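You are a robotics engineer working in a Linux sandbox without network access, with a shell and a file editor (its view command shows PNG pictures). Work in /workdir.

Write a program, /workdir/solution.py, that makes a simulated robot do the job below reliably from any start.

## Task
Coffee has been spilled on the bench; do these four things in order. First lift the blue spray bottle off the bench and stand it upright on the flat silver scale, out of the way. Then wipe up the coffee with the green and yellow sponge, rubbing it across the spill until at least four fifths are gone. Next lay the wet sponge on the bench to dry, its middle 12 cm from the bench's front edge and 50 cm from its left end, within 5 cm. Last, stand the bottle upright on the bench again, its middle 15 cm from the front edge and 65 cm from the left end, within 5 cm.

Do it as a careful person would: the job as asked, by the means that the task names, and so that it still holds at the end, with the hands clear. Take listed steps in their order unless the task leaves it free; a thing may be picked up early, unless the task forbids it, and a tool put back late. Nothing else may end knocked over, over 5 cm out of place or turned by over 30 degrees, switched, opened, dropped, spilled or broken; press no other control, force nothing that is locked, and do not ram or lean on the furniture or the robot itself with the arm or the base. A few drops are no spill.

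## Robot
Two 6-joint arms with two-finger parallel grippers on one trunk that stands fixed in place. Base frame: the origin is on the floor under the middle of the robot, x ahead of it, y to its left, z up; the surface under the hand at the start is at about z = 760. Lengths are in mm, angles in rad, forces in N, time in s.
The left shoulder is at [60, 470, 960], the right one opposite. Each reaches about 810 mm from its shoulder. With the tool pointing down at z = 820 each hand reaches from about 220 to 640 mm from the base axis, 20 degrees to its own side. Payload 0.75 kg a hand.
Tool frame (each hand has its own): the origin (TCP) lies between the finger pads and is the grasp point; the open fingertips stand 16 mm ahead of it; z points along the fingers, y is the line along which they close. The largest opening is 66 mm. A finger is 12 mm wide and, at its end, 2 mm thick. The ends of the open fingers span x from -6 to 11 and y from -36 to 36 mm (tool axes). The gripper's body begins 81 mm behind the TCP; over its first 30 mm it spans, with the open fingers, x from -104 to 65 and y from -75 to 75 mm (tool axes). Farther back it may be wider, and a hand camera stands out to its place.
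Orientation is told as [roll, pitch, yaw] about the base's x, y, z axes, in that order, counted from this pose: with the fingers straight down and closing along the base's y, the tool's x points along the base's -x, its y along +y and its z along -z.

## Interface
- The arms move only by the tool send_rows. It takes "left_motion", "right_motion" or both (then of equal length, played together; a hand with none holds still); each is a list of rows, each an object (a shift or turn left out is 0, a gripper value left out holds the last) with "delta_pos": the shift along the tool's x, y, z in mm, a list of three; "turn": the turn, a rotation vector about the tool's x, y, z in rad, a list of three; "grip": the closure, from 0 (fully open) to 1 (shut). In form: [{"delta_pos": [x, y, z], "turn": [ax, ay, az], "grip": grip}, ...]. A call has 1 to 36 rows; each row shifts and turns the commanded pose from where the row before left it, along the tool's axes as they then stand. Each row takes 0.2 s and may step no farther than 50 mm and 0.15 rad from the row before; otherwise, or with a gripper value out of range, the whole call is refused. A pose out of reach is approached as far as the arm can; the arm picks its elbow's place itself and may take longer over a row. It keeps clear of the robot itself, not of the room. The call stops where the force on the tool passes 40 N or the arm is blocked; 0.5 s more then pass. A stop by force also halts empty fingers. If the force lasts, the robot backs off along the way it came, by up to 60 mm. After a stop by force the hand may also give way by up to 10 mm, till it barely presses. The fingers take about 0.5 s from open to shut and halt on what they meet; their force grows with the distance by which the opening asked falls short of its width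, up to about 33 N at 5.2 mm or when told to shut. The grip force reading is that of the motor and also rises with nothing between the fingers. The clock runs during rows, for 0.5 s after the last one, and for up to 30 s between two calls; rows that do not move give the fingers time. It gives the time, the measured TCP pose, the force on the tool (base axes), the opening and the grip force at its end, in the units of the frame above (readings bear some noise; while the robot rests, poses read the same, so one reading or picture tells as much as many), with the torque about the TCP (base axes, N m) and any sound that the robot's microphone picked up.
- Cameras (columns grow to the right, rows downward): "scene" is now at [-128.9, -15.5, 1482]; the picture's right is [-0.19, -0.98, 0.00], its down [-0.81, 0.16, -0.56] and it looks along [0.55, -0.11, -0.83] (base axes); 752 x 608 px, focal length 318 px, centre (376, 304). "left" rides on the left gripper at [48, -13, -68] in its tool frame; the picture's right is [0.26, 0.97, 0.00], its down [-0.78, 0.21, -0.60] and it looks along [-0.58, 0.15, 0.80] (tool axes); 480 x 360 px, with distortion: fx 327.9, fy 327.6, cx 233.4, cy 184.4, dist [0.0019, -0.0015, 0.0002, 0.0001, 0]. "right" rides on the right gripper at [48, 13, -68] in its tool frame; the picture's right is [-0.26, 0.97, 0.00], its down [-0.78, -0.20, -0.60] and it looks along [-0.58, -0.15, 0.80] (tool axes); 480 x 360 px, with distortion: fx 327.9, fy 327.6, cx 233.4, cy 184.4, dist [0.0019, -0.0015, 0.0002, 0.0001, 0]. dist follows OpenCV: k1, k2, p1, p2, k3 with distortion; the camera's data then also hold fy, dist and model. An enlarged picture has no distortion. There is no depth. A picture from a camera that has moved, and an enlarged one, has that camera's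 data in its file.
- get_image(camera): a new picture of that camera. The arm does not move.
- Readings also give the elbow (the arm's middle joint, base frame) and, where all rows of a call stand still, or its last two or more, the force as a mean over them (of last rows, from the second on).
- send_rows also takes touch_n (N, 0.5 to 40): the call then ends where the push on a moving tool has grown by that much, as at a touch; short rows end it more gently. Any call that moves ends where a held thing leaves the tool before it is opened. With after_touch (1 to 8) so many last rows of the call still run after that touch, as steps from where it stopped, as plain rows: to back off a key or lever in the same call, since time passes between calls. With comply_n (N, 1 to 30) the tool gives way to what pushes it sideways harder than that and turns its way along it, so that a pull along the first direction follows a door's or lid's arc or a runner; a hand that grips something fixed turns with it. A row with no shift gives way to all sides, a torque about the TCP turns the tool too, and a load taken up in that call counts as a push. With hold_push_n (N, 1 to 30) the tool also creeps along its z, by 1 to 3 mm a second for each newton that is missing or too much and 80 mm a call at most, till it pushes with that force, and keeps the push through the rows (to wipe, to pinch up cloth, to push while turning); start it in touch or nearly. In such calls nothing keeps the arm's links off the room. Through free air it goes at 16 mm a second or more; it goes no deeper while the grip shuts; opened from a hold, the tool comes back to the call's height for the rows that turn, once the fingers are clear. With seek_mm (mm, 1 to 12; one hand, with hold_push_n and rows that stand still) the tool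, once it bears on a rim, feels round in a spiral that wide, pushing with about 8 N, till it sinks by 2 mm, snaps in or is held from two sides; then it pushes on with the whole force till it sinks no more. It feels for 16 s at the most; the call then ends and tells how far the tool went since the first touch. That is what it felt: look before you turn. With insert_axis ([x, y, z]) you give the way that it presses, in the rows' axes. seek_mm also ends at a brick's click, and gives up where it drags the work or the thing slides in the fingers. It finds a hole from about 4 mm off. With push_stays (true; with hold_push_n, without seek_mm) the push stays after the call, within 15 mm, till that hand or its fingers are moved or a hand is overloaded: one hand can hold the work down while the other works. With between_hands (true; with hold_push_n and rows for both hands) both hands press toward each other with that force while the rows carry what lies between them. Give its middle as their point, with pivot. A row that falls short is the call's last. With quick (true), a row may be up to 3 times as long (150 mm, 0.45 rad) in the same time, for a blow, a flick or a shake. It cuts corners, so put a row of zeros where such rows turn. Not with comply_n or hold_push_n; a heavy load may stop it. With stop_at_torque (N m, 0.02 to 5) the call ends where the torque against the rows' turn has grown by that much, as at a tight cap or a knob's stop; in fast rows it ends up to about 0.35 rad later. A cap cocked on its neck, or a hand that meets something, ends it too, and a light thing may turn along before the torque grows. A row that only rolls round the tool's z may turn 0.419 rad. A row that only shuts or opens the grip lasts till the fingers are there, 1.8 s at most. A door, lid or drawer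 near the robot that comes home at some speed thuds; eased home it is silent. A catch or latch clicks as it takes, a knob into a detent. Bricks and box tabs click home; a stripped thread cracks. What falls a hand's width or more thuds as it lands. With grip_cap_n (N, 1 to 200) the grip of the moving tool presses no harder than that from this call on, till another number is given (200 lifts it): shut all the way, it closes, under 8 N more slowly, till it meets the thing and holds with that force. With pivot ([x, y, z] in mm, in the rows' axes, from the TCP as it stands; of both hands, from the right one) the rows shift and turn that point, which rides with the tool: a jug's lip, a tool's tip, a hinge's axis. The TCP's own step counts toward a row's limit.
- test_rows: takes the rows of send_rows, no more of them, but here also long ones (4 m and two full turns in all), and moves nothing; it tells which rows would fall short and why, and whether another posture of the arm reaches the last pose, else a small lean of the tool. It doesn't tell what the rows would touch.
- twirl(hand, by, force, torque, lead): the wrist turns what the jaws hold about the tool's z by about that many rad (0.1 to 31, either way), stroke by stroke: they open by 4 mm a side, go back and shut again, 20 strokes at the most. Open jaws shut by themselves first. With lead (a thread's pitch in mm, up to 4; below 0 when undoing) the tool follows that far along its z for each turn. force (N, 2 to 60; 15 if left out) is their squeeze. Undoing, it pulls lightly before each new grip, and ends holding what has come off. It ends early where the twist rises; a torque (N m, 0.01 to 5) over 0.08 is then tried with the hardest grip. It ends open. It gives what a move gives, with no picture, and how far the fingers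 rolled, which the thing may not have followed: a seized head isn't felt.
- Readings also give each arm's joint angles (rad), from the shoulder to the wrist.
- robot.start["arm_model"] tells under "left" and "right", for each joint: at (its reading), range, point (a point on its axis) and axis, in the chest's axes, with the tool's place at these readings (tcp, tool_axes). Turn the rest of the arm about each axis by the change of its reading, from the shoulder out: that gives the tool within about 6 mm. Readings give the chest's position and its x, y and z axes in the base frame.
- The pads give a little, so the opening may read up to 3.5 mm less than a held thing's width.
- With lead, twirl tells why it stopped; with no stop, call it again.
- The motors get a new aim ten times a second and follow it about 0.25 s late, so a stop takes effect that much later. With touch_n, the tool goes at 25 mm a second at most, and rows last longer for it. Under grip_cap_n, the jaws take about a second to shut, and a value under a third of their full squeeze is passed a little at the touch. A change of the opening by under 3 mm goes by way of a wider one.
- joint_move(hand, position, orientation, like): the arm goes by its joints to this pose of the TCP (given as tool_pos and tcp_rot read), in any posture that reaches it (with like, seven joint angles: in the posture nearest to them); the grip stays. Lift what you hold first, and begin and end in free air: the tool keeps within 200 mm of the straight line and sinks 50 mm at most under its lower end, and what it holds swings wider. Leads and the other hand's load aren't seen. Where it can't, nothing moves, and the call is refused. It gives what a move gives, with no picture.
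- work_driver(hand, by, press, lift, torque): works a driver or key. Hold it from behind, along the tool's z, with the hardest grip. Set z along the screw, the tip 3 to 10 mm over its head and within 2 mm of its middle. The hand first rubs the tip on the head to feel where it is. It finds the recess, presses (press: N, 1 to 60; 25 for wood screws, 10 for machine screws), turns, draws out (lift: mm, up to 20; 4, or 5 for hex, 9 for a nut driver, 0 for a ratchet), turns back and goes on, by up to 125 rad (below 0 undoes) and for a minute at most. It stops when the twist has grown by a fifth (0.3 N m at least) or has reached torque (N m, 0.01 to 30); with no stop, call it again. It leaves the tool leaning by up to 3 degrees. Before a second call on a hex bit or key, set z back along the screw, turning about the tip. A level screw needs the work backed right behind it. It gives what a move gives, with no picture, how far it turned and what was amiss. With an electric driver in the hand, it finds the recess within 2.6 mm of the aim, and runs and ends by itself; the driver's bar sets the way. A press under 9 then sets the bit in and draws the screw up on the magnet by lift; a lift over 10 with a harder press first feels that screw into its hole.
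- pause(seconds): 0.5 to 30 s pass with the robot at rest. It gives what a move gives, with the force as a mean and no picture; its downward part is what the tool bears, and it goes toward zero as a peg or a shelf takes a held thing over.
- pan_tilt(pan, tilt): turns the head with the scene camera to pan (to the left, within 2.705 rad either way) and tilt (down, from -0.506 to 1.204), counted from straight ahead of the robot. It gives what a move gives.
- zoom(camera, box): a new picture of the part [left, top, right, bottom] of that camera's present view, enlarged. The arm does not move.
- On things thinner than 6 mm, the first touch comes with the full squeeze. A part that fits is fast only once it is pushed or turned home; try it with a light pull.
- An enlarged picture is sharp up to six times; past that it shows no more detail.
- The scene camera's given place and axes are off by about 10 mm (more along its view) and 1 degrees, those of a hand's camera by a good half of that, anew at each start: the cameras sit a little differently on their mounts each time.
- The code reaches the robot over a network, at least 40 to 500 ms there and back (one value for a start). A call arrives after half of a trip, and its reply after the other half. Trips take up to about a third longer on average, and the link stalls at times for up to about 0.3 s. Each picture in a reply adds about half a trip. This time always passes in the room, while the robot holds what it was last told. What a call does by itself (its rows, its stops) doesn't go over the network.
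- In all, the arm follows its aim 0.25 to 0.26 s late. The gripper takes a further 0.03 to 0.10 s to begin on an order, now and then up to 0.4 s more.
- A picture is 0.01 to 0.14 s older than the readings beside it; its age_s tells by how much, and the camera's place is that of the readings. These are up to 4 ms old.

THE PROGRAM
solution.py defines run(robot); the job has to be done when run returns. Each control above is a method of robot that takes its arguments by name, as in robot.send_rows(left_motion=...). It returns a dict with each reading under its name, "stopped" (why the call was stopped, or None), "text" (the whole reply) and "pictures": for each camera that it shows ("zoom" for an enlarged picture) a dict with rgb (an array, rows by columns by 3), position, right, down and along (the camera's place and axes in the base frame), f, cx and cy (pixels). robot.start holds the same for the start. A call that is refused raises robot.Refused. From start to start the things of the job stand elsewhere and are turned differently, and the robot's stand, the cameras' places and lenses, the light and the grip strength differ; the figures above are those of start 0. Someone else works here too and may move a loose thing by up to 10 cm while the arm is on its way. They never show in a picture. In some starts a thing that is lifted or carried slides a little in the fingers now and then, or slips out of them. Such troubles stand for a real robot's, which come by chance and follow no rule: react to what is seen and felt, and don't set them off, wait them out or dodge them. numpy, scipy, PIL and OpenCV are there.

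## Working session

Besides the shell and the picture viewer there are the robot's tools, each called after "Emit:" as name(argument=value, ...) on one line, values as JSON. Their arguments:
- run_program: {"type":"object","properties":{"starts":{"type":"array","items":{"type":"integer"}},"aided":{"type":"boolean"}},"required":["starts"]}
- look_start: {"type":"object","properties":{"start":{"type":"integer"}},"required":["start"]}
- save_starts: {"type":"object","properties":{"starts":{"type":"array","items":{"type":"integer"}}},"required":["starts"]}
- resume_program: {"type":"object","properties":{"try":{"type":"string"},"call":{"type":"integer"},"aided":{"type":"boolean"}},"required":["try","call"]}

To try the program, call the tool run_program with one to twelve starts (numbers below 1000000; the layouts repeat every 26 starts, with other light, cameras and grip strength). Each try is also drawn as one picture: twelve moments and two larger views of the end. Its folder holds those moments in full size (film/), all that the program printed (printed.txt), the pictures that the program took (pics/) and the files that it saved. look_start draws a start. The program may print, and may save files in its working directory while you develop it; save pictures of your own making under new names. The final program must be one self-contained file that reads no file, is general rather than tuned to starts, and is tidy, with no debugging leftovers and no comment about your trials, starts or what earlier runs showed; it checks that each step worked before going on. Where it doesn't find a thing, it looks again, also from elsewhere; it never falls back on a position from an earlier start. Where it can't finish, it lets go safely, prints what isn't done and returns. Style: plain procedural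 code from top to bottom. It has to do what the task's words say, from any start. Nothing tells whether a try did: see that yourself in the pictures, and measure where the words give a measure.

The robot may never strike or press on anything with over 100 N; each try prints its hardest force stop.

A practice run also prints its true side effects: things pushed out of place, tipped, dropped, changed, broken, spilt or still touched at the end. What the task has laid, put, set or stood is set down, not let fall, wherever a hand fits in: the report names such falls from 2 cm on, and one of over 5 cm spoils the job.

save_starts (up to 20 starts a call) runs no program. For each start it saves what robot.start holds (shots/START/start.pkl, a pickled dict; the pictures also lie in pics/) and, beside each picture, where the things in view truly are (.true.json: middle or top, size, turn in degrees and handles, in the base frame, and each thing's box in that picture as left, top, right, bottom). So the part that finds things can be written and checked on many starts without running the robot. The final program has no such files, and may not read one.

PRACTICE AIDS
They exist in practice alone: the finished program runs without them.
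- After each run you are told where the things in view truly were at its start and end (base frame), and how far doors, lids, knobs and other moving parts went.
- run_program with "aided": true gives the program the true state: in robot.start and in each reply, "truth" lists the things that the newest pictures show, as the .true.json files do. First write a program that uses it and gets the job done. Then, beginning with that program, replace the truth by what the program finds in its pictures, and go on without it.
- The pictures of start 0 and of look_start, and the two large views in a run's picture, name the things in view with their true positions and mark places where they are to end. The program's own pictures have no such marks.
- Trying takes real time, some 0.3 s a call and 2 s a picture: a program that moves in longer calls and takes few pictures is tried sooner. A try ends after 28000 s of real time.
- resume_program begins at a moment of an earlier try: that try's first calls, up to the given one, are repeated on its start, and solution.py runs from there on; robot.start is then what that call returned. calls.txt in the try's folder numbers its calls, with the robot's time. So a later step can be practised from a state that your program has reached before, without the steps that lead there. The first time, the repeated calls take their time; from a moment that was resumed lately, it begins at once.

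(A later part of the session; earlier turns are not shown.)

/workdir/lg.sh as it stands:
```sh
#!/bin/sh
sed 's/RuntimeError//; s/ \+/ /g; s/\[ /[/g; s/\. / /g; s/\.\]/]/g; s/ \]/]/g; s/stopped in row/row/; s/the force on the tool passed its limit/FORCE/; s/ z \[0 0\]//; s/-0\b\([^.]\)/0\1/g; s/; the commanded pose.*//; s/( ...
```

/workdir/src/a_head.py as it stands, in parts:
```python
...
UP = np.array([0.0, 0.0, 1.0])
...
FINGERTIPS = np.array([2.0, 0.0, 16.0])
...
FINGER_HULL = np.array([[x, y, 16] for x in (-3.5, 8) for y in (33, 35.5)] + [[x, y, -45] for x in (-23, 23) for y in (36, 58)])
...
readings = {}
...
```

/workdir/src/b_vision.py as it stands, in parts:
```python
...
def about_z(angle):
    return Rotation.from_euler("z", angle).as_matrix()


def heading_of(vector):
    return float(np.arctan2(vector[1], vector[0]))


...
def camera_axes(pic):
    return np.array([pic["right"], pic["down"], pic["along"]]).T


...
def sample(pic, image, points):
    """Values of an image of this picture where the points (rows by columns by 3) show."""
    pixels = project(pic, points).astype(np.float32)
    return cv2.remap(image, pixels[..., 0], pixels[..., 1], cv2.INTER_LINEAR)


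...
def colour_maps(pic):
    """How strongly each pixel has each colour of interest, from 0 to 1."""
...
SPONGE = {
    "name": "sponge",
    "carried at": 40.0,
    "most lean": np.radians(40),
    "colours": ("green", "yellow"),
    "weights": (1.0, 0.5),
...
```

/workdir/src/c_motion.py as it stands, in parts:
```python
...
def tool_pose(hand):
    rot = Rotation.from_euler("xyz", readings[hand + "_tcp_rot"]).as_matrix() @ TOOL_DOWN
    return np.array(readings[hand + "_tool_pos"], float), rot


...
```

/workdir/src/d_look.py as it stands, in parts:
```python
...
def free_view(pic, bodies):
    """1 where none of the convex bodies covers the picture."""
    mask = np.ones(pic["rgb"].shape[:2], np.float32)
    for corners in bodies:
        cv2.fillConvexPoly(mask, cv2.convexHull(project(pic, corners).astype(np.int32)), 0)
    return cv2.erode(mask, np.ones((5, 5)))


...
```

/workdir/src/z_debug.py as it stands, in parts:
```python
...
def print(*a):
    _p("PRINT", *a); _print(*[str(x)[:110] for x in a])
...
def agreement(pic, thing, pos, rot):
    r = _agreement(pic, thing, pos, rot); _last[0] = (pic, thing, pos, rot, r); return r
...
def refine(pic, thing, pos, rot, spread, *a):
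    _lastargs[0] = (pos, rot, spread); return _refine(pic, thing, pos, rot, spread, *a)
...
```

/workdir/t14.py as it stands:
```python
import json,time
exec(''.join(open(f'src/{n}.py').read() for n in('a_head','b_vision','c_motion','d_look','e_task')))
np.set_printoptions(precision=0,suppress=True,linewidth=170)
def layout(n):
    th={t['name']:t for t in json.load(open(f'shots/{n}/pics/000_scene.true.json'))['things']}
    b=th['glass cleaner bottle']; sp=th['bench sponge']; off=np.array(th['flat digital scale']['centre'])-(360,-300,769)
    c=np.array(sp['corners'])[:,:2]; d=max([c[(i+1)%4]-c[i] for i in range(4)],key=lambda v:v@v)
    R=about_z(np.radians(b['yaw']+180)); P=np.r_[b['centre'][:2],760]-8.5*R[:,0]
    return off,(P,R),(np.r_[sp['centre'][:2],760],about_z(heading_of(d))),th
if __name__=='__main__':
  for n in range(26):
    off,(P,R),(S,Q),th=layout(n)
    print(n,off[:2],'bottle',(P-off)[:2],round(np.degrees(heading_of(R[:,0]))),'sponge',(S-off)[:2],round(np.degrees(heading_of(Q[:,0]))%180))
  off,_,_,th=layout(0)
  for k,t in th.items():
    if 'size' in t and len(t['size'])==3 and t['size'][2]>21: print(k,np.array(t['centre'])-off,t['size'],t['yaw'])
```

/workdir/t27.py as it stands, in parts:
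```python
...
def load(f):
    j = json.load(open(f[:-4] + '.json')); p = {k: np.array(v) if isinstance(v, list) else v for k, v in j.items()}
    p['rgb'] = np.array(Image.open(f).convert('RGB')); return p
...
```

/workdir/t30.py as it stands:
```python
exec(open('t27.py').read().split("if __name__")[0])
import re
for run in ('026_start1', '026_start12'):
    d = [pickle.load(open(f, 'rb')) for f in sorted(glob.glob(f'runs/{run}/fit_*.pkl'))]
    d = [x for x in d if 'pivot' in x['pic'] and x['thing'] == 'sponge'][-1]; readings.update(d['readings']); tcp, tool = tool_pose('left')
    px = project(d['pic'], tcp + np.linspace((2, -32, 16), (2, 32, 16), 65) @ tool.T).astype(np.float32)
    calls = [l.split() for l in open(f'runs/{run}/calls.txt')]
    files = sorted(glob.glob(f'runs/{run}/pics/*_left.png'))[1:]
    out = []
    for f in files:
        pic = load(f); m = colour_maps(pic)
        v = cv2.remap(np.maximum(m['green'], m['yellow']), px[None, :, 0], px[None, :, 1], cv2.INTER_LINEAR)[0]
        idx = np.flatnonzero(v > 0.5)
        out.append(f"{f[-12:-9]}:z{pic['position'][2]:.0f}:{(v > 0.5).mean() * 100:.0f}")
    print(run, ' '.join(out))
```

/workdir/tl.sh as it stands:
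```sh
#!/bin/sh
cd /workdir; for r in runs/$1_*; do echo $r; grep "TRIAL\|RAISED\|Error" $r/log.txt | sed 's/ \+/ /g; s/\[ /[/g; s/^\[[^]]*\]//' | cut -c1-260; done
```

```bash
cd /workdir && ./tl.sh 026; cat t27.py; python3 t30.py; ls runs | tail -12
```

```text
runs/026_start1
 TRIAL 0 lean 35 passed z776+16 yaw -1 tips [13. 14.] | set z777+16 | mode0 z776+16 moved 1
 measure RAISED RuntimeError('the sponge is not where it was seen') fit8 q [0. 44.] 
 TRIAL 1 FAILED the sponge is not where it was seen []
 TRIAL 2 FAILED the sponge stood on its edge []
 measure RAISED RuntimeError('the sponge is not where it was seen') fit14 q [8. 58.] 
 TRIAL 3 FAILED the sponge is not where it was seen []
 TRIAL 4 FAILED the sponge stood on its edge []
 TRIAL 5 lean 35 passed z776+16 yaw -1 tips [13. 15.] | set z783+17 | mode2 z776+16 moved 2
 TRIAL 6 lean 30 passed z780+21 yaw -3 tips [11. 13.] | set z781+22 | mode0 z792+19 moved 1 | mode0 z776+16 moved 1
 measure RAISED RuntimeError('the sponge is not where it was seen') fit28 q [0. 59.] 
 TRIAL 7 FAILED the sponge is not where it was seen []
 TRIAL 8 FAILED the sponge stood on its edge []
 TRIAL 9 lean 35 passed z779+19 yaw -4 tips [12. 14.] | set z781+18 | mode0 z776+16 moved 2
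 TRIAL 10 lean 30 passed z776+16 yaw -0 tips [24. 23.] | set z776+16 | mode1 z776+16 moved 2
 TRIAL 11 lean 30 passed z776+16 yaw 1 tips [17. 17.] | set z783+16 | mode2 z776+16 moved 2
runs/026_start12
 TRIAL 0 FAILED the sponge is not where it was seen []
 TRIAL 1 lean 25 passed z776+16 yaw 6 tips [20. 20.] | set z783+17 | mode1 z776+16 moved 1
 TRIAL 2 lean 25 passed z777+16 yaw 1 tips [23. 23.] | set z776+16 | mode2 z776+16 moved 1
 TRIAL 3 lean 25 passed z776+16 yaw 0 tips [20. 20.] | set z779+16 | mode0 z776+16 moved 2
 TRIAL 4 lean 25 passed z776+16 yaw 1 tips [24. 25.] | set z776+16 | mode1 z776+16 moved 1
 TRIAL 5 lean 25 passed z776+16 yaw 0 tips [21. 21.] | set z780+16 | mode2 z788+26 moved 9 | mode2 z776+16 moved 6
 TRIAL 6 lean 25 passed z776+16 yaw 2 tips [17. 17.] | set z776+16 | mode0 z779+18 moved 1 | mode0 z776+16 moved 1
 TRIAL 7 lean 25 passed z778+17 yaw 2 tips [25. 25.] | set z780+17 | mode1 z788+26 moved 8 | mode1 z776+16 moved 16
 TRIAL 8 lean 25 passed z777+16 yaw 1 tips [25. 25.] | set z776+16 | mode2 z776+16 moved 0
 TRIAL 9 lean 25 passed z776+16 yaw -0 tips [20. 21.] | set z777+17 | mode0 z786+20 moved 2 | mode0 z787+25 moved 7 | mode0 z776+16 moved 4
 TRIAL 10 lean 25 passed z776+16 yaw 0 tips [25. 25.] | set z777+16 | mode1 z776+16 moved 0
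 TRIAL 11 lean 25 passed z776+16 yaw 1 tips [28. 28.] | set z779+17 | mode2 z787+25 moved 8 | mode2 z776+16 moved 3
import json, glob, pickle, sys
from PIL import Image
exec(open('solution.py').read())
np.set_printoptions(precision=1, suppress=True, linewidth=200)
def load(f):
    j = json.load(open(f[:-4] + '.json')); p = {k: np.array(v) if isinstance(v, list) else v for k, v in j.items()}
    p['rgb'] = np.array(Image.open(f).convert('RGB')); return p
if __name__ == '__main__':
    for run in ('019_start1', '016_start0', '017_start19'):
        scenes = sorted(glob.glob(f'runs/{run}/pics/*_scene.png'))
        pic = load(scenes[-3]); cands = sponge_candidates(pic)
        print(run, [c[:2].tolist() for c in cands])
        n = int(scenes[-3].split('/')[-1][:3])
        close = load(f'runs/{run}/pics/{n + 1:03d}_zoom.png')
        for c in cands[:2]:
            for shape in (SPONGE, SPONGE_ON_EDGE):
                px = project(close, c)
                if (px < 0).any() or (px > close['rgb'].shape[1::-1]).any(): src = pic
                else: src = close
                pose = fit_standing(src, shape, c)
                print('   ', c[:2], src is close, shape is SPONGE, pose[0], round(np.degrees(heading_of(pose[1][:, 0]))), np.round(100 * agreement(src, shape, *pose)))
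    ranks = []
    for f in sorted(glob.glob('runs/*/fit_*.pkl')):
        pass
    for n in range(26):
        st = pickle.load(open(f'shots/{n}/start.pkl', 'rb')); pic = st['pictures']['scene']
        tr = json.load(open(glob.glob(f'shots/{n}/pics/*scene.true.json')[0]))
        tr = tr if isinstance(tr, list) else tr.get('things', tr)
        sp = [t for t in tr if t['name'] == 'bench sponge']
        if not sp: ranks.append('-'); continue
        d = [np.linalg.norm(c[:2] - sp[0]['centre'][:2]) for c in sponge_candidates(pic)]
        ranks.append(int(np.argmin(d)) if min(d) < 45 else 'x')
    print(ranks)
026_start1 017:z893:43 020:z863:51 030:z818:100 037:z819:95 041:z849:78 051:z896:43 054:z861:52 059:z819:14 072:z894:28 086:z894:43 088:z863:51 093:z818:83 106:z896:29 119:z893:43 121:z862:52 126:z818:100 132:z823:100 136:z855:69 143:z909:42 145:z870:68 150:z826:100 157:z830:100 160:z861:98 164:z866:68 172:z892:42 174:z861:57 179:z817:77 202:z896:29 214:z894:40 216:z860:68 220:z820:100 228:z820:100 231:z851:75 238:z907:43 240:z869:69 248:z834:94 255:z821:100 258:z854:85 266:z910:42 268:z869:71 273:z829:100 281:z828:100 284:z861:72
026_start12 017:z916:42 031:z918:46 034:z868:77 041:z837:100 049:z834:100 053:z868:74 062:z920:46 064:z868:62 072:z840:100 079:z830:98 083:z862:82 091:z922:45 094:z868:55 099:z838:100 106:z828:100 109:z861:82 117:z918:46 120:z867:62 128:z841:100 134:z830:100 138:z862:83 146:z921:46 148:z867:65 154:z838:100 161:z832:100 164:z867:80 169:z869:71 176:z917:46 178:z873:69 183:z833:100 189:z826:100 192:z857:95 197:z865:78 204:z920:46 206:z868:62 214:z842:100 220:z833:100 224:z867:77 228:z871:65 235:z919:45 237:z866:65 245:z843:100 251:z828:100 254:z861:83 262:z921:45 264:z865:68 273:z838:100 279:z830:100 282:z862:94 286:z867:75 291:z866:75 298:z920:46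 300:z866:65 307:z842:100 314:z830:100 317:z862:83 324:z919:45 326:z867:63 333:z844:100 340:z833:100 343:z866:80 347:z871:69
022_start1
023_start0
023_start1
023_start19
024_start1
024_start10
025_start1
025_start12
025_start19
026_start1
026_start12
027_start1
```

```bash
cd /workdir && cat > t31.py <<'EOF'
exec(open('t27.py').read().split("if __name__")[0])
cases = {'026_start1': [(37, 41, 'free'), (132, 136, 'free'), (157, 160, 'z792'), (157, 164, 'free'), (228, 231, 'free'), (255, 258, 'free'), (281, 284, 'free')],
 '026_start12': [(49, 53, 'free'), (79, 83, 'free'), (106, 109, 'free'), (134, 138, 'free'), (161, 164, '788+26'), (161, 169, 'free'), (189, 192, '779+18'), (189, 197, 'free'), (220, 224, '788+26'), (220, 228, 'free'), (251, 254, 'free'), (279, 282, '786+20'), (279, 286, '787+25'), (279, 291, 'free'), (314, 317, 'free'), (340, 343, '787+25'), (340, 347, 'free')]}
for run, cs in cases.items():
    d = [pickle.load(open(f, 'rb')) for f in sorted(glob.glob(f'runs/{run}/fit_*.pkl'))]
    d = [x for x in d if 'pivot' in x['pic'] and x['thing'] == 'sponge'][-1]; readings.update(d['readings']); tcp, tool = tool_pose('left')
    ref = d['pic']; A = tool.T @ camera_axes(ref); C = (ref['position'] - tcp) @ tool
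    def get(n):
        pic = load(f'runs/{run}/pics/{n:03d}_left.png')
        rot = camera_axes(pic) @ A.T
        pos = pic['position'] - rot @ (48, -13, -68)
        pic['position'] = pos + rot @ C
        pic["unhidden"] = free_view(pic, [pos + FINGER_HULL * (1, side, 1) @ rot.T for side in (1, -1)]); pic['pivot'] = pos
        return pic, pos, rot
    for a, b, label in cs:
        p0, pos0, rot0 = get(a); p1, pos1, rot1 = get(b)
        yaw = heading_of(rot0[:, 1]) - np.pi / 2
        guess = pos0 + rot0 @ FINGERTIPS - 14 * UP
        p1['pivot'] = guess + 16 * UP
        pos, rot = refine(p1, SPONGE, guess, about_z(yaw), (15, 15, 25, 0.3, 0.3, 0.15), (22, 60, 130))
        tips = [((pos1 + rot1 @ (2, s * 33, 16)) - pos) @ rot for s in (1, -1)]
        m = colour_maps(p1)
        inside = np.array([[[2, side * y, 16] for y in (30, 31, 32)] for side in (1, -1)])
        col = sample(p1, np.maximum(m['green'], m['yellow']), pos1 + inside @ rot1.T).mean(axis=1)
        print(run, b, f'{label:7s} rise {pos1[2] - pos0[2]:.0f} tips', np.round(tips).tolist(), 'tilt', np.degrees(rot[:2, 2]), 'q', np.round(100 * agreement(p1, SPONGE, pos, rot)), 'col', np.round(100 * col))
EOF
python3 t31.py
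```

```text
026_start1 41 free    rise 30 tips [[2.0, 33.0, 42.0], [-5.0, -33.0, 44.0]] tilt [-2.2  2.4] q [98.  0.] col [0. 0.]
026_start1 136 free    rise 30 tips [[-2.0, 33.0, 50.0], [-4.0, -33.0, 50.0]] tilt [-2.2 -1. ] q [99.  0.] col [0. 0.]
026_start1 160 z792    rise 31 tips [[-0.0, 33.0, 31.0], [1.0, -33.0, 32.0]] tilt [-4.   0.2] q [99.  0.] col [95. 67.]
026_start1 164 free    rise 36 tips [[-1.0, 31.0, 54.0], [-1.0, -35.0, 53.0]] tilt [-1.4 -1.8] q [99.  0.] col [0. 0.]
026_start1 231 free    rise 29 tips [[-1.0, 32.0, 45.0], [-4.0, -34.0, 44.0]] tilt [-1.9 -1.4] q [99.  0.] col [0. 0.]
026_start1 258 free    rise 32 tips [[1.0, 31.0, 39.0], [-3.0, -35.0, 41.0]] tilt [-1.5 -1.3] q [99.  0.] col [0. 0.]
026_start1 284 free    rise 32 tips [[1.0, 31.0, 49.0], [-3.0, -35.0, 51.0]] tilt [-1.7 -2.4] q [99.  0.] col [0. 0.]
026_start12 53 free    rise 33 tips [[-2.0, 31.0, 49.0], [-3.0, -35.0, 52.0]] tilt [-1.7  0.4] q [99.  0.] col [0. 0.]
026_start12 83 free    rise 31 tips [[4.0, 31.0, 43.0], [1.0, -35.0, 44.0]] tilt [-1.6  0.2] q [99.  0.] col [0. 0.]
026_start12 109 free    rise 31 tips [[-3.0, 33.0, 43.0], [-5.0, -33.0, 43.0]] tilt [-1.3  0.1] q [99. 22.] col [0. 0.]
026_start12 138 free    rise 31 tips [[0.0, 32.0, 42.0], [-3.0, -34.0, 43.0]] tilt [-1.5  0.2] q [99.  0.] col [0. 0.]
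026_start12 164 788+26  rise 35 tips [[-7.0, 32.0, 46.0], [-4.0, -33.0, 33.0]] tilt [10.5  2.6] q [97. 48.] col [ 0. 88.]
026_start12 169 free    rise 38 tips [[2.0, 31.0, 54.0], [-2.0, -35.0, 53.0]] tilt [-1.9  1.4] q [99.  0.] col [0. 0.]
026_start12 192 779+18  rise 29 tips [[-3.0, 31.0, 32.0], [-0.0, -34.0, 37.0]] tilt [-4.7 -3. ] q [99. 67.] col [100.   0.]
026_start12 197 free    rise 39 tips [[-2.0, 32.0, 46.0], [2.0, -34.0, 46.0]] tilt [-1.  -0.1] q [99.  0.] col [0. 0.]
026_start12 224 788+26  rise 34 tips [[-5.0, 32.0, 46.0], [-3.0, -33.0, 34.0]] tilt [10.4  1.6] q [97. 38.] col [ 0. 92.]
026_start12 228 free    rise 37 tips [[-6.0, 45.0, 53.0], [-3.0, -21.0, 54.0]] tilt [-1.6  0.1] q [99.  0.] col [  0. 100.]
026_start12 254 free    rise 31 tips [[-3.0, 31.0, 41.0], [-5.0, -35.0, 43.0]] tilt [-1.2 -0. ] q [99. 37.] col [0. 0.]
026_start12 282 786+20  rise 32 tips [[-1.0, 32.0, 32.0], [-1.0, -34.0, 38.0]] tilt [-7.  -0.3] q [99. 55.] col [100.   0.]
026_start12 286 787+25  rise 37 tips [[-5.0, 31.0, 50.0], [-2.0, -33.0, 35.0]] tilt [11.   4.1] q [97.  0.] col [ 0. 92.]
026_start12 291 free    rise 36 tips [[-2.0, 32.0, 49.0], [-3.0, -34.0, 49.0]] tilt [-1.3  0.3] q [99.  0.] col [0. 0.]
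026_start12 317 free    rise 30 tips [[-1.0, 31.0, 43.0], [-1.0, -35.0, 44.0]] tilt [-1.4  0.1] q [99.  3.] col [0. 0.]
026_start12 343 787+25  rise 32 tips [[-7.0, 31.0, 47.0], [-4.0, -33.0, 33.0]] tilt [10.8  2.7] q [97. 45.] col [ 0. 93.]
026_start12 347 free    rise 38 tips [[-0.0, 34.0, 55.0], [-4.0, -32.0, 55.0]] tilt [-1.7  0.3] q [99.  0.] col [0. 0.]
```

```bash
cd /workdir && ./lg.sh 024_start10 | head -70
```

```text
[3.5 c1] move l at [308.6 449.3 1069.5] err [-1.4 -0.7 -0.5] rot 0.7 w 398 F [11 -2 7] op 66.0
[5.2 c2] move r at [325 -111.5 1045.6] err [0.6 1.3 -4.4] rot 0.4 w 533 F [12 19 6] op 66.0
[14.2 c4] move r at [308.8 -501.9 1070.7] err [-1.2 -1.9 0.7] rot 1.6 w 399 F [-9 3 -8] op 66.0
[15.6 c7] find_scale -> ([412.5 -137.5 778], <yaw 0.0>) 
[15.6 c9] find_sponge -> ([500.4 222 760], <yaw 36.4>) fit0 q [100 68] err [7.4 18 0]
[15.6 c11] find_spill -> <3558 mean [363.8 63 760]> 
[15.6 c11] plan_grip -> (0.19, left, 0.00, 0.00, 0.52) 
[26.8 c12] move l at [438.6 233.9 1047.2] err [0.7 0.3 -2.8] rot 0.7 w 532 F [-14 9 -7] op 66.0
[30.7 c13] move l at [479.5 205 898.2] err [-0.8 -2.1 -2.8] rot 0.5 w 517 F [-11 6 2] op 66.0
[30.7 c14] measure -> ([489.3 211.5 761.1], <yaw 36.6 z [0.1 -0.1]>) d [-11.1 -10.4 1.1] in tool [-12.3 -1.3 105.1] fit1 q [100 0] err [-3.7 7.5 1.1]
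[34.1 c15] move l at [483.1 222.1 826.8] err [-0.7 -0.2 -7.7] rot 0.7 w 447 F [15 -8 -6] op 66.0
[34.1 c16] measure -> ([491.3 210.1 760], <yaw 36.8 z [0.3 -0.2]>) d [2 -1.4 -1] in tool [0.4 -4.9 37.4] fit2 q [99 0] err [-1.7 6.1 0]
[36.5 c17] move l at [486.5 219.9 830.4] err [0.6 -0.9 0.9] rot 0.4 w 449 F [0 0 -8] op 66.0
[39.9 c19] move l at [485.4 220.7 807.9] err [-0.5 -0.1 -0.6] rot 0.3 w 445 F [-2 0 3] op 66.0
[45.5 c21] measure -> ([505.5 197.4 761.7], <yaw 39.3 z [0.6 -0.2]>) d [2.1 3.4 1.8] in tool [-1.1 1 1.6] fit3 q [99 0] err [0.5 6.4 1.7]
[49.2 c23] move l at [506.6 199.3 786.5] err [-0.6 0.7 -2.2] rot 0.3 w 525 F [-1 0 4] op 66.0
[52.0 c25] set_grip -> 51.30 [504.8 200.8 785.3] 4.4
[54.4 c27] move l at [503.5 201.3 802.5] err [-1.3 0.5 -6.8] rot 0.5 w 527 F [-2 1 -9] op 45.5
[56.6 c29] move l at [507.2 150.1 815.7] err [2.4 -0.7 6.4] rot 0.9 w 554 F [-18 14 1] op 45.5
[59.2 c30] move l at [503.8 150.3 784.1] err [-1 -0.5 2.8] rot 0.1 w 553 F [-9 7 7] op 46.0
[60.9 c31] move l at [537.9 145.7 783.1] err [-1.9 -5.1 1.8] rot 0.5 w 581 F [-25 14 7] op 45.8
[63.3 c32] move l at [478.1 155.6 782.5] err [8.3 4.8 1.2] rot 0.7 w 527 F [18 -12 0] op 45.8
[65.5 c33] move l at [527.8 136 781.5] err [-7 -4.8 0.2] rot 0.9 w 582 F [-24 16 7] op 46.0
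[67.3 c34] move l at [532.4 146.6 792.7] err [-2.4 5.8 -16.6] rot 1.8 w 585 F [-1 0 -9] op 45.8
[70.1 c36] move l at [490.1 213.6 814.2] err [-0.8 0.9 2.1] rot 0.3 w 503 F [16 -11 -6] op 45.8
[72.3 c37] move l at [493.4 211.8 796.1] err [2.5 -0.9 9] rot 1.2 w 502 F [-11 5 4] op 45.8
[74.2 c38] set_grip -> 65.80 [493.4 211.7 796] 0.1
[75.9 c39] move l at [491.4 212.9 851.4] err [-1.3 0.7 -6.6] rot 0.6 w 509 F [-1 -1 -8] op 65.8
[75.9 c40] TRIAL 0 lean 0 passed z776+16 rel [0.2 0.1 2.4] tips [-1.8 32.4 17.7 -4.5 -33.5 17.5] | down z776+16 op 66 | grip0 z776+16 op 51 | up z792+17 op 46 | wiped z783+18 
[77.8 c41] move l at [481 207.9 902.4] err [0.7 0.8 1.4] rot 0.6 w 514 F [0 1 -8] op 65.8
[77.8 c42] measure -> ([497.3 196.6 761.2], <yaw 32.4 z [0.1 0.1]>) d [8 -14.9 0.1] in tool [-6.2 -17.8 109.4] fit4 q [99 0] err [-4.7 7.6 1.2]
[81.8 c43] move l at [493.3 206.1 843.1] err [0.7 -1.7 8.5] rot 0.5 w 463 F [2 -2 5] op 65.8
[81.8 c44] measure -> ([499.9 195.4 760.7], <yaw 32.0 z [0.2 0]>) d [2.6 -1.3 -0.5] in tool [0.2 2.3 51.9] fit5 q [99 0] err [-2.1 6.4 0.7]
[84.2 c45] move l at [496 206.6 831.3] err [0.7 0 1.2] rot 0.4 w 464 F [-14 6 2] op 65.8
[86.4 c46] move l at [494.8 206.8 807.4] err [-0.5 0.2 -1.7] rot 0.3 w 462 F [-3 2 5] op 65.8
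[92.0 c48] measure -> ([513.6 180.6 761.3], <yaw 34.4 z [0.4 0]>) d [3.2 2.2 0.6] in tool [-1.1 0.9 2.8] fit6 q [99 0] err [0.6 6.6 1.3]
[94.2 c49] move l at [515.2 180.4 787.9] err [-0.2 -1.4 -0.4] rot 0.1 w 542 F [-18 10 2] op 65.8
[97.2 c51] set_grip -> 56.80 [516.6 180.2 787.9] 2.9
[99.6 c53] move l at [514.3 181.2 804.5] err [-2.3 1 -7.4] rot 1.1 w 545 F [4 -3 -1] op 59.6
[102.5 c55] move l at [519.1 130.2 819.9] err [2.5 0 8] rot 0.6 w 574 F [-15 11 0] op 56.4
[106.0 c56] move l at [517.1 128.6 787.1] err [0.5 -1.6 3.2] rot 0.3 w 571 F [-4 3 6] op 58.7
[107.6 c57] move l at [553 127.6 787.2] err [1.4 -2.6 3.3] rot 0.9 w 599 F [-16 11 2] op 56.4
[110.5 c58] move l at [479.8 134 779.2] err [-1.8 3.8 -4.7] rot 1.0 w 542 F [0 0 -4] op 56.8
[112.9 c59] move l at [547 118.1 785.8] err [0.4 -2.1 1.9] rot 0.3 w 603 F [-17 11 2] op 57.5
[114.6 c60] move l at [544.1 121.4 794.8] err [-2.5 1.2 -17.1] rot 1.4 w 604 F [17 -14 -6] op 57.5
[118.1 c62] move l at [490.8 213.8 815.8] err [-0.1 1.1 3.7] rot 0.1 w 505 F [18 -12 -5] op 57.5
[120.5 c63] move l at [493.6 211 798.3] err [2.7 -1.7 11.2] rot 1.3 w 502 F [3 -1 5] op 57.5
[122.4 c64] set_grip -> 65.50 [493.4 210.9 798] 0.1
[124.2 c65] move l at [491.2 212.9 852.6] err [-1.4 1.4 -7.4] rot 0.5 w 508 F [0 -1 -8] op 65.5
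[124.2 c66] TRIAL 1 lean 0 passed z776+16 rel [0.2 0.2 2.4] tips [-1.9 32.2 18.5 -4.5 -33.8 19.1] | down z776+16 op 66 | grip57 z776+16 op 57 | up z793+16 op 60 | wiped z791+1
[125.9 c67] move l at [480.7 207.6 903] err [0.4 0.5 2] rot 0.3 w 515 F [-1 1 -8] op 65.5
[125.9 c68] measure -> ([497.8 198.4 761.3], <yaw 33.8 z [0.1 0.1]>) d [8.5 -13.2 0.2] in tool [-7.8 -17.4 109.8] fit7 q [99 0] err [-5.2 7.4 1.3]
[129.0 c69] move l at [493.2 209.4 841.8] err [0.3 0 7.1] rot 0.2 w 461 F [3 -2 6] op 65.5
[129.0 c70] measure -> ([501 196.9 760.6], <yaw 33.6 z [0.1 0]>) d [3.2 -1.5 -0.6] in tool [0.4 -0.3 51.3] fit8 q [99 0] err [-2 5.9 0.6]
[131.3 c71] move l at [497.1 208.4 830] err [1 0.5 0] rot 0.5 w 463 F [-13 7 3] op 65.5
[133.5 c72] move l at [496.5 207.5 808.8] err [0.4 -0.4 -0.2] rot 0.4 w 461 F [1 -1 5] op 65.5
[139.2 c74] measure -> ([515.5 183.2 761.6], <yaw 35.8 z [0.4 -0.1]>) d [3.4 3 1] in tool [-0.9 0.8 1.5] fit9 q [99 0] err [0.5 6.2 1.6]
[141.1 c75] move l at [517.3 182.3 788.1] err [0.1 -2.1 -0.5] rot 0.2 w 542 F [-17 10 3] op 65.5
[143.7 c77] send RAISED ('the left arm was stopped: row 2 (left hand): the held thing left the tool
[143.7 c77] set_grip RAISED ('the left arm was stopped: row 2 (left hand): the held thing left the tool
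[143.7 c77] Traceback (most recent call last):
 File "solution.py", line 1194, in run
 try: _run(_Spy(robot))
 ~~~~^^^^^^^^^^^^^
 File "solution.py", line 1111, in run
 set_grip(robot, hand, 1 - mode / 66, grip_cap_n=7)
 ~~~~~~~~^^^^^^^^^^^^^^^^^^^^^^^^^^^^^^^^^^^^^^^^^^
 File "solution.py", line 1148, in g
 try: r = f(*a, **k)
 ~^^^^^^^^^
```

```bash
cd /workdir && cat t12.py; cat t29.py; python3 - <<'EOF'
import pickle
st = pickle.load(open('shots/0/start.pkl','rb'))
print(st['arm_model']['left'])
EOF
```

```text
exec(open('t14.py').read().split("if __name__")[0])
def wr(h,p,z,hd,lean): return f"w{np.linalg.norm(wrist_from_shoulder(h,np.r_[p[:2],760+z],attitude(hd,lean))):.0f}r{np.linalg.norm((p-SHOULDER[h])[:2]):.0f}"
f=lambda r,p,rot,z,d:f'{r[1][0]}{int(r[2]>1)} c{r[0]:.1f} L{np.degrees(r[3]):2.0f} {wr(r[1],p,z,heading_of(rot[:,0])+r[2],r[3])}>{wr(r[1],d,z,r[4],r[3])}'
known['failed']=[]
for n in range(26):
    off,(P,R),(S,Q),th=layout(n); t=time.time(); known['scale']=(off+(360,-300,778),np.eye(3))
    pan=off+(378,-300,778); g=off+(370,-100,760); bes=off+(393,-152,760); out=''
    r=plan_grip(BOTTLE,P,R,[pan]); r1=plan_grip(BOTTLE,P,R,[bes],np.radians([-90,90]))
    if r1[0]+.5<r[0] and np.linalg.norm(P-bes)>15:
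        out+=f'({r[0]:.1f}) '+f(r1,P,R,248,bes)+' ++ '; P,R=bes,about_z(r1[4]-r1[2]); r=plan_grip(BOTTLE,P,R,[pan])
    out+=f(r,P,R,248,pan); R2=about_z(r[4]-r[2])
    r2=plan_grip(BOTTLE,pan,R2,[g]); m=off+(310,-100,760); ds=[m,m+(-37,5,0),m+(37,-5,0),off+(340,50,760)]
    r3=plan_grip(SPONGE,S,Q,ds)
    print(n,out,'|',f(r2,pan,R2,248,g),'|',f(r3,S,Q,27,ds[2]))
import pickle, sys, numpy as np
np.set_printoptions(precision=1, suppress=True, linewidth=200)
def replay(log, j, used):
    """per call: commanded change, actual change, planned path"""
    out = []
    for b in log:
        lead = b['lead'][j]
        for d in np.diff(b['path'][:, j]): lead = np.clip(lead + 10 * d, -used, used)
        out.append((b['path'][-1, j] + lead - b['path'][0, j] - b['lead'][j], b['end'][j] - b['path'][0, j], b['path'][:, j] - b['path'][0, j], b['lead'][j], lead))
    return out
def errors(calls, L, rule):
    state, errs = 0.0, []
    for dcmd, dact, path, lead0, lead1 in calls:
        plan = state
        for d in np.diff(path): plan = np.clip(plan + 10 * d, -L, L)
        mono = abs(path[-1]) > 0.9 * abs(np.diff(path)).sum()
        if mono and abs(dact) > 0.003 and dact * path[-1] > 0 and abs(path[-1]) < 0.2:
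            errs.append(np.sign(dact) * (dact - (dcmd + state - np.sign(dact) * L)))
        new = np.clip(state + dcmd - dact, -L, L)
        if rule and abs(plan) > 0.99 * L:
            s = np.sign(plan); turn = (s * path).min() * s
            if s * (dact - turn) > rule: new = s * L
        state = new
    return np.array(errs) * 1000
USED = np.array([2.0, 14.0, 0.0, 7.0, 3.0, 3.0, 2.0]) / 1000
if __name__ == '__main__':
  for run in sys.argv[1:]:
    full = pickle.load(open(f'runs/{run}/joints.pkl', 'rb'))
    for hand in ('left', 'right'):
        log = [x for x in full if x['hand'] == hand]
        if len(log) < 15: continue
        for j in (0, 1, 3):
            calls = replay(log, j, log[0].get('lag', USED)[j]); txt = ''
            for L in {0: (2, 3), 1: (14, 16, 18, 20), 3: (6, 7, 8.5)}[j]:
                e0, e1 = (errors(calls, L / 1000, rule) for rule in (0, 0.003))
                txt += f" L{L}: {np.sqrt(np.mean(e0**2)):.1f}/{np.sqrt(np.mean(e1**2)):.1f} ({e1.mean():+.1f})"
            print(run[4:], hand[0], 'j', j, 'n', len(e0), txt)
{'at': [1.06465, 0.36285, 0.0, 1.06133, -0.00017, 1.7291, 1.06256], 'range': [[-3.05433, 3.05433], [-1.81514, 1.22173], [0.0, 0.0], [0.03491, 3.10669], [-3.05433, 3.05433], [-1.8326, 2.19911], [-3.05433, 3.05433]], 'point': [[60.0, 470.0, -48.1], [60.0, 470.0, 0.0], [60.0, 470.0, 0.0], [138.6, 328.2, 259.3], [234.6, 155.1, 288.5], [282.5, 68.6, 303.1], [281.9, 69.7, 198.4]], 'axis': [[0.0, 0.0, -1.0], [0.8746, 0.4849, 0.0], [0.0, 0.0, 0.0], [0.8746, 0.4849, 0.0], [-0.4797, 0.8652, -0.1461], [0.8746, 0.4849, 0.0002], [0.0055, -0.0104, 0.9999]], 'slides': [False, False, False, False, False, False, False], 'tcp': [281.5, 70.7, 103.4], 'tool_axes': [[-1.0, 0.0012, 0.0047], [0.0013, 0.9999, 0.0104], [-0.0047, 0.0104, -0.9999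]]}
```

```bash
cd /workdir && grep -l "fell short" runs/02*/log.txt; ./lg.sh 024_start10 | grep -n "short" | head; for r in 022_start10 021_start10 020_start10 025_start19 023_start19; do [ -d runs/$r ] && (echo $r; ./lg.sh $r | grep -B3 -A8 "fell short" | head -40); done
```

```text
020_start10
025_start19
023_start19
```

```bash
cd /workdir && grep -l "fell short" runs/*/log.txt; ls runs | tr '\n' ' '; ./lg.sh 024_start10 | tail -5;  for r in $(grep -l "fell short" runs/0[12]*/log.txt | tail -2); do echo $r; ./lg.sh $(basename $(dirname $r)) | grep -B3 -A10 "fell short" | head -40; done
```

```text
runs/019_start10/log.txt
002_start1 004_start0 005_start5 005_start7 006_start0 007_start0 008_start0 008_start5 009_start0 010_start0 011_start0 011_start10 011_start18 011_start2 011_start5 011_start7 012_start18 013_start18 014_start0 014_start18 014_start5 014_start7 015_start18 016_start0 016_start10 016_start12 016_start18 017_start0 017_start10 017_start18 017_start19 017_start2 018_start19 019_start1 019_start10 019_start13 019_start19 019_start3 020_start10 021_start1 022_start1 023_start0 023_start1 023_start19 024_start1 024_start10 025_start1 025_start12 025_start19 026_start1 026_start12 027_start1  ~^^^^^^^^^
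 File "solution.py", line 490, in send
 raise (f"the {hand} arm was stopped: {readings['stopped']}")
: the left arm was stopped: row 2 (left hand): the held thing left the tool

runs/019_start10/log.txt
[43.1 c21] move l at [502.7 32.2 970.6] err [-1.2 -0.1 -12.3] rot 1.1 w 508 F [2 -2 -9] op 23.9
[46.6 c23] move l at [503.6 32.8 1013.4] err [-0.3 0.5 0.5] rot 0.5 w 517 F [12 -18 -8] op 23.7
[46.6 c24] sight_bottle -> ([499.1 32.9 804.4], <yaw 175.9 z [-0.8 0.1]>) d [3.5 -0.4 1.9] fit4 q [0 95] err [8.7 14.5 0.7] tilt 2
[50.4 c25] move RAISED ('the left arm fell short of its aim') 
[50.4 c25] PRINT Starting afresh, as the left arm fell short of its aim
[52.0 c26] move l at [500.8 35.6 1029.9] err [-3.1 3.3 11.3] rot 1.3 w 459 F [-7 3 0] op 23.7
[53.4 c27] move l at [501.1 36.4 1029.9] err [0.3 0.8 5] rot 0.3 w 458 F [1 0 -3] op 23.7
[54.7 c28] move l at [500.4 35.6 1029.8] err [-0.4 0 4.9] rot 0.2 w 458 F [-2 -1 0] op 23.7
[55.9 c29] move l at [500.8 36 1025.4] err [0 0.4 0.6] rot 0.3 w 458 F [0 1 -1] op 23.7
[57.6 c30] move l at [501.7 37 1018.5] err [0.9 1.4 -1.9] rot 0.1 w 455 F [-1 -3 0] op 23.7
[58.8 c31] move l at [499.8 37.5 1008.3] err [-1 1.9 -5.2] rot 0.3 w 451 F [0 -2 0] op 23.7
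[60.0 c32] move l at [500.2 34.8 1003.4] err [-0.6 -0.8 0.1] rot 0.3 w 451 F [0 -1 2] op 23.7
[61.2 c33] move l at [497.8 35.8 992.1] err [-3 0.2 -6.3] rot 0.9 w 447 F [-1 -3 1] op 23.7
[62.7 c34] move l at [501 38.6 981.3] err [0.2 3 -5.8] rot 0.7 w 445 F [2 -3 1] op 23.7
[63.9 c35] move l at [499 35.3 972.2] err [-1.8 -0.3 -4.1] rot 0.4 w 443 F [3 -1 2] op 23.7
--
[68.9 c39] set_grip -> 66.00 [501.3 36.1 961.1] 0.1
[70.9 c40] move l at [456.5 80.8 997.3] err [-0.9 -0.7 -2.2] rot 0.4 w 388 F [9 -12 -5] op 66.0
[72.4 c41] move l at [455.4 81.7 1046.7] err [-1.1 0.9 -3.3] rot 0.7 w 405 F [4 1 -7] op 66.0
[73.7 c42] move RAISED ('the left arm fell short of its aim') 
[73.7 c42] PRINT While letting go: the left arm fell short of its aim
[73.7 c42] let_go 
[73.7 c43] find_scale -> ([412.5 -137.5 778], <yaw 0.0>) 
[73.7 c45] find_bottle -> ([508.3 33.2 760], <yaw 131.9>) fit5 q [81 79] err [8.6 12.5 0.5]
[73.7 c45] plan_grip -> (6.16, left, 3.14, 1.33, -1.31) 
[73.7 c45] plan_grip -> (0.91, left, 3.14, 0.83, -1.57) 
[77.1 c46] move RAISED ('the left arm fell short of its aim') 
[77.1 c46] PRINT Starting afresh, as the left arm fell short of its aim
[78.3 c47] set_grip -> 66.00 [451.3 89 1044.8] 0.1
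[80.1 c48] move RAISED ('the left arm fell short of its aim') 
[80.1 c48] PRINT While letting go: the left arm fell short of its aim
[80.1 c48] let_go 
[80.1 c49] find_scale -> ([412.5 -137.5 778], <yaw 0.0>) 
[80.1 c51] find_bottle -> ([508.1 33.4 760], <yaw 132.1>) fit6 q [84 79] err [8.4 12.7 0.5]
[80.1 c51] plan_grip -> (6.16, left, 3.14, 1.33, -1.31) 
[80.1 c51] plan_grip -> (1.03, left, 3.14, 0.99, -1.57) 
[85.6 c52] move l at [382.8 121.3 1018.1] err [-1.3 3.5 -3.9] rot 0.6 w 486 F [-10 12 -5] op 66.0
[85.6 c53] measure -> ([501.8 29.9 757.9], <yaw 133.8 z [1.2 -1.5]>) d [-6.3 -3.5 -2.1] in tool [-126.6 -9.3 96.5] fit7 q [71 83] err [1.9 9.1 -1.3]
[89.7 c54] move l at [440.7 92.8 1019.3] err [-0.3 -0.5 -0.6] rot 0.4 w 411 F [0 -2 6] op 66.0
[91.3 c55] move l at [441.1 92.9 984.6] err [0.1 -0.4 -1.5] rot 0.2 w 398 F [2 -1 6] op 66.0
```

```bash
cd /workdir && ./lg.sh 019_start10 | head -24; cat t14.py | head -30; grep -n "" runs/019_start10/calls.txt | sed -n 22,27p | cut -c1-250
```

```text
[3.5 c1] move l at [308.9 449.8 1069.5] err [-1.1 -0.2 -0.5] rot 0.6 w 398 F [11 -2 6] op 66.0
[5.2 c2] move r at [325.3 -111.3 1044.9] err [0.9 1.5 -5.1] rot 0.5 w 533 F [14 19 5] op 66.0
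[14.2 c4] move r at [308.2 -502.4 1071.3] err [-1.8 -2.4 1.3] rot 1.8 w 399 F [-8 2 -6] op 66.0
[15.6 c7] find_scale -> ([412.5 -137.5 778], <yaw 0.0>) 
[15.6 c9] find_bottle -> ([494.9 27.1 760], <yaw 175.4>) fit0 q [88 83] err [7.4 12.8 0.5]
[15.6 c9] plan_grip -> (6.18, left, 3.14, 1.33, -0.79) 
[15.6 c9] plan_grip -> (0.96, left, 3.14, 1.16, -1.57) 
[25.3 c10] move l at [373.4 113.7 1017.5] err [0.6 -0.5 -4.5] rot 0.8 w 485 F [-9 13 -4] op 66.0
[25.3 c11] measure -> ([489.8 23.5 756.7], <yaw 173.6 z [1.8 -0.9]>) d [-5 -3.5 -3.3] in tool [-123.9 -6.1 96.4] fit1 q [75 83] err [2.4 9.5 -2.6]
[29.9 c12] move l at [399.7 32.3 1014.4] err [0.9 -1.4 -4.3] rot 0.6 w 470 F [-4 15 0] op 66.0
[31.5 c13] move l at [399.2 32.2 967] err [0.4 -1.5 -4.4] rot 1.0 w 457 F [0 -3 6] op 66.0
[31.5 c14] measure -> ([506.3 33.3 759.6], <yaw 175.4 z [0.6 -1.4]>) d [16.5 9.8 2.9] in tool [-43.7 13.9 96.8] fit2 q [62 81] err [18.8 19 0.2]
[39.8 c18] move l at [504.2 33.3 969.7] err [-0.1 -0.2 -0.9] rot 0.2 w 507 F [6 -10 -6] op 66.0
[41.4 c19] set_grip -> 23.90 [503.9 32.3 970.9] 22.9
[41.4 c20] sight_bottle -> ([495.9 32.8 760], <yaw 175.4 z [0 0]>) d [-10.4 -0.6 0] fit3 q [0 98] err [8.4 16.4 -0.5] tilt 1
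[43.1 c21] move l at [502.7 32.2 970.6] err [-1.2 -0.1 -12.3] rot 1.1 w 508 F [2 -2 -9] op 23.9
[46.6 c23] move l at [503.6 32.8 1013.4] err [-0.3 0.5 0.5] rot 0.5 w 517 F [12 -18 -8] op 23.7
[46.6 c24] sight_bottle -> ([499.1 32.9 804.4], <yaw 175.9 z [-0.8 0.1]>) d [3.5 -0.4 1.9] fit4 q [0 95] err [8.7 14.5 0.7] tilt 2
[50.4 c25] move RAISED ('the left arm fell short of its aim') 
[50.4 c25] PRINT Starting afresh, as the left arm fell short of its aim
[52.0 c26] move l at [500.8 35.6 1029.9] err [-3.1 3.3 11.3] rot 1.3 w 459 F [-7 3 0] op 23.7
[53.4 c27] move l at [501.1 36.4 1029.9] err [0.3 0.8 5] rot 0.3 w 458 F [1 0 -3] op 23.7
[54.7 c28] move l at [500.4 35.6 1029.8] err [-0.4 0 4.9] rot 0.2 w 458 F [-2 -1 0] op 23.7
[55.9 c29] move l at [500.8 36 1025.4] err [0 0.4 0.6] rot 0.3 w 458 F [0 1 -1] op 23.7
import json,time
exec(''.join(open(f'src/{n}.py').read() for n in('a_head','b_vision','c_motion','d_look','e_task')))
np.set_printoptions(precision=0,suppress=True,linewidth=170)
def layout(n):
    th={t['name']:t for t in json.load(open(f'shots/{n}/pics/000_scene.true.json'))['things']}
    b=th['glass cleaner bottle']; sp=th['bench sponge']; off=np.array(th['flat digital scale']['centre'])-(360,-300,769)
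    c=np.array(sp['corners'])[:,:2]; d=max([c[(i+1)%4]-c[i] for i in range(4)],key=lambda v:v@v)
    R=about_z(np.radians(b['yaw']+180)); P=np.r_[b['centre'][:2],760]-8.5*R[:,0]
    return off,(P,R),(np.r_[sp['centre'][:2],760],about_z(heading_of(d))),th
if __name__=='__main__':
  for n in range(26):
    off,(P,R),(S,Q),th=layout(n)
    print(n,off[:2],'bottle',(P-off)[:2],round(np.degrees(heading_of(R[:,0]))),'sponge',(S-off)[:2],round(np.degrees(heading_of(Q[:,0]))%180))
  off,_,_,th=layout(0)
  for k,t in th.items():
    if 'size' in t and len(t['size'])==3 and t['size'][2]>21: print(k,np.array(t['centre'])-off,t['size'],t['yaw'])
22:22 45.4 s send_rows
23:23 46.6 s send_rows
24:24 46.8 s zoom
25:25 50.4 s send_rows
26:26 52.0 s send_rows
27:27 53.4 s send_rows
```

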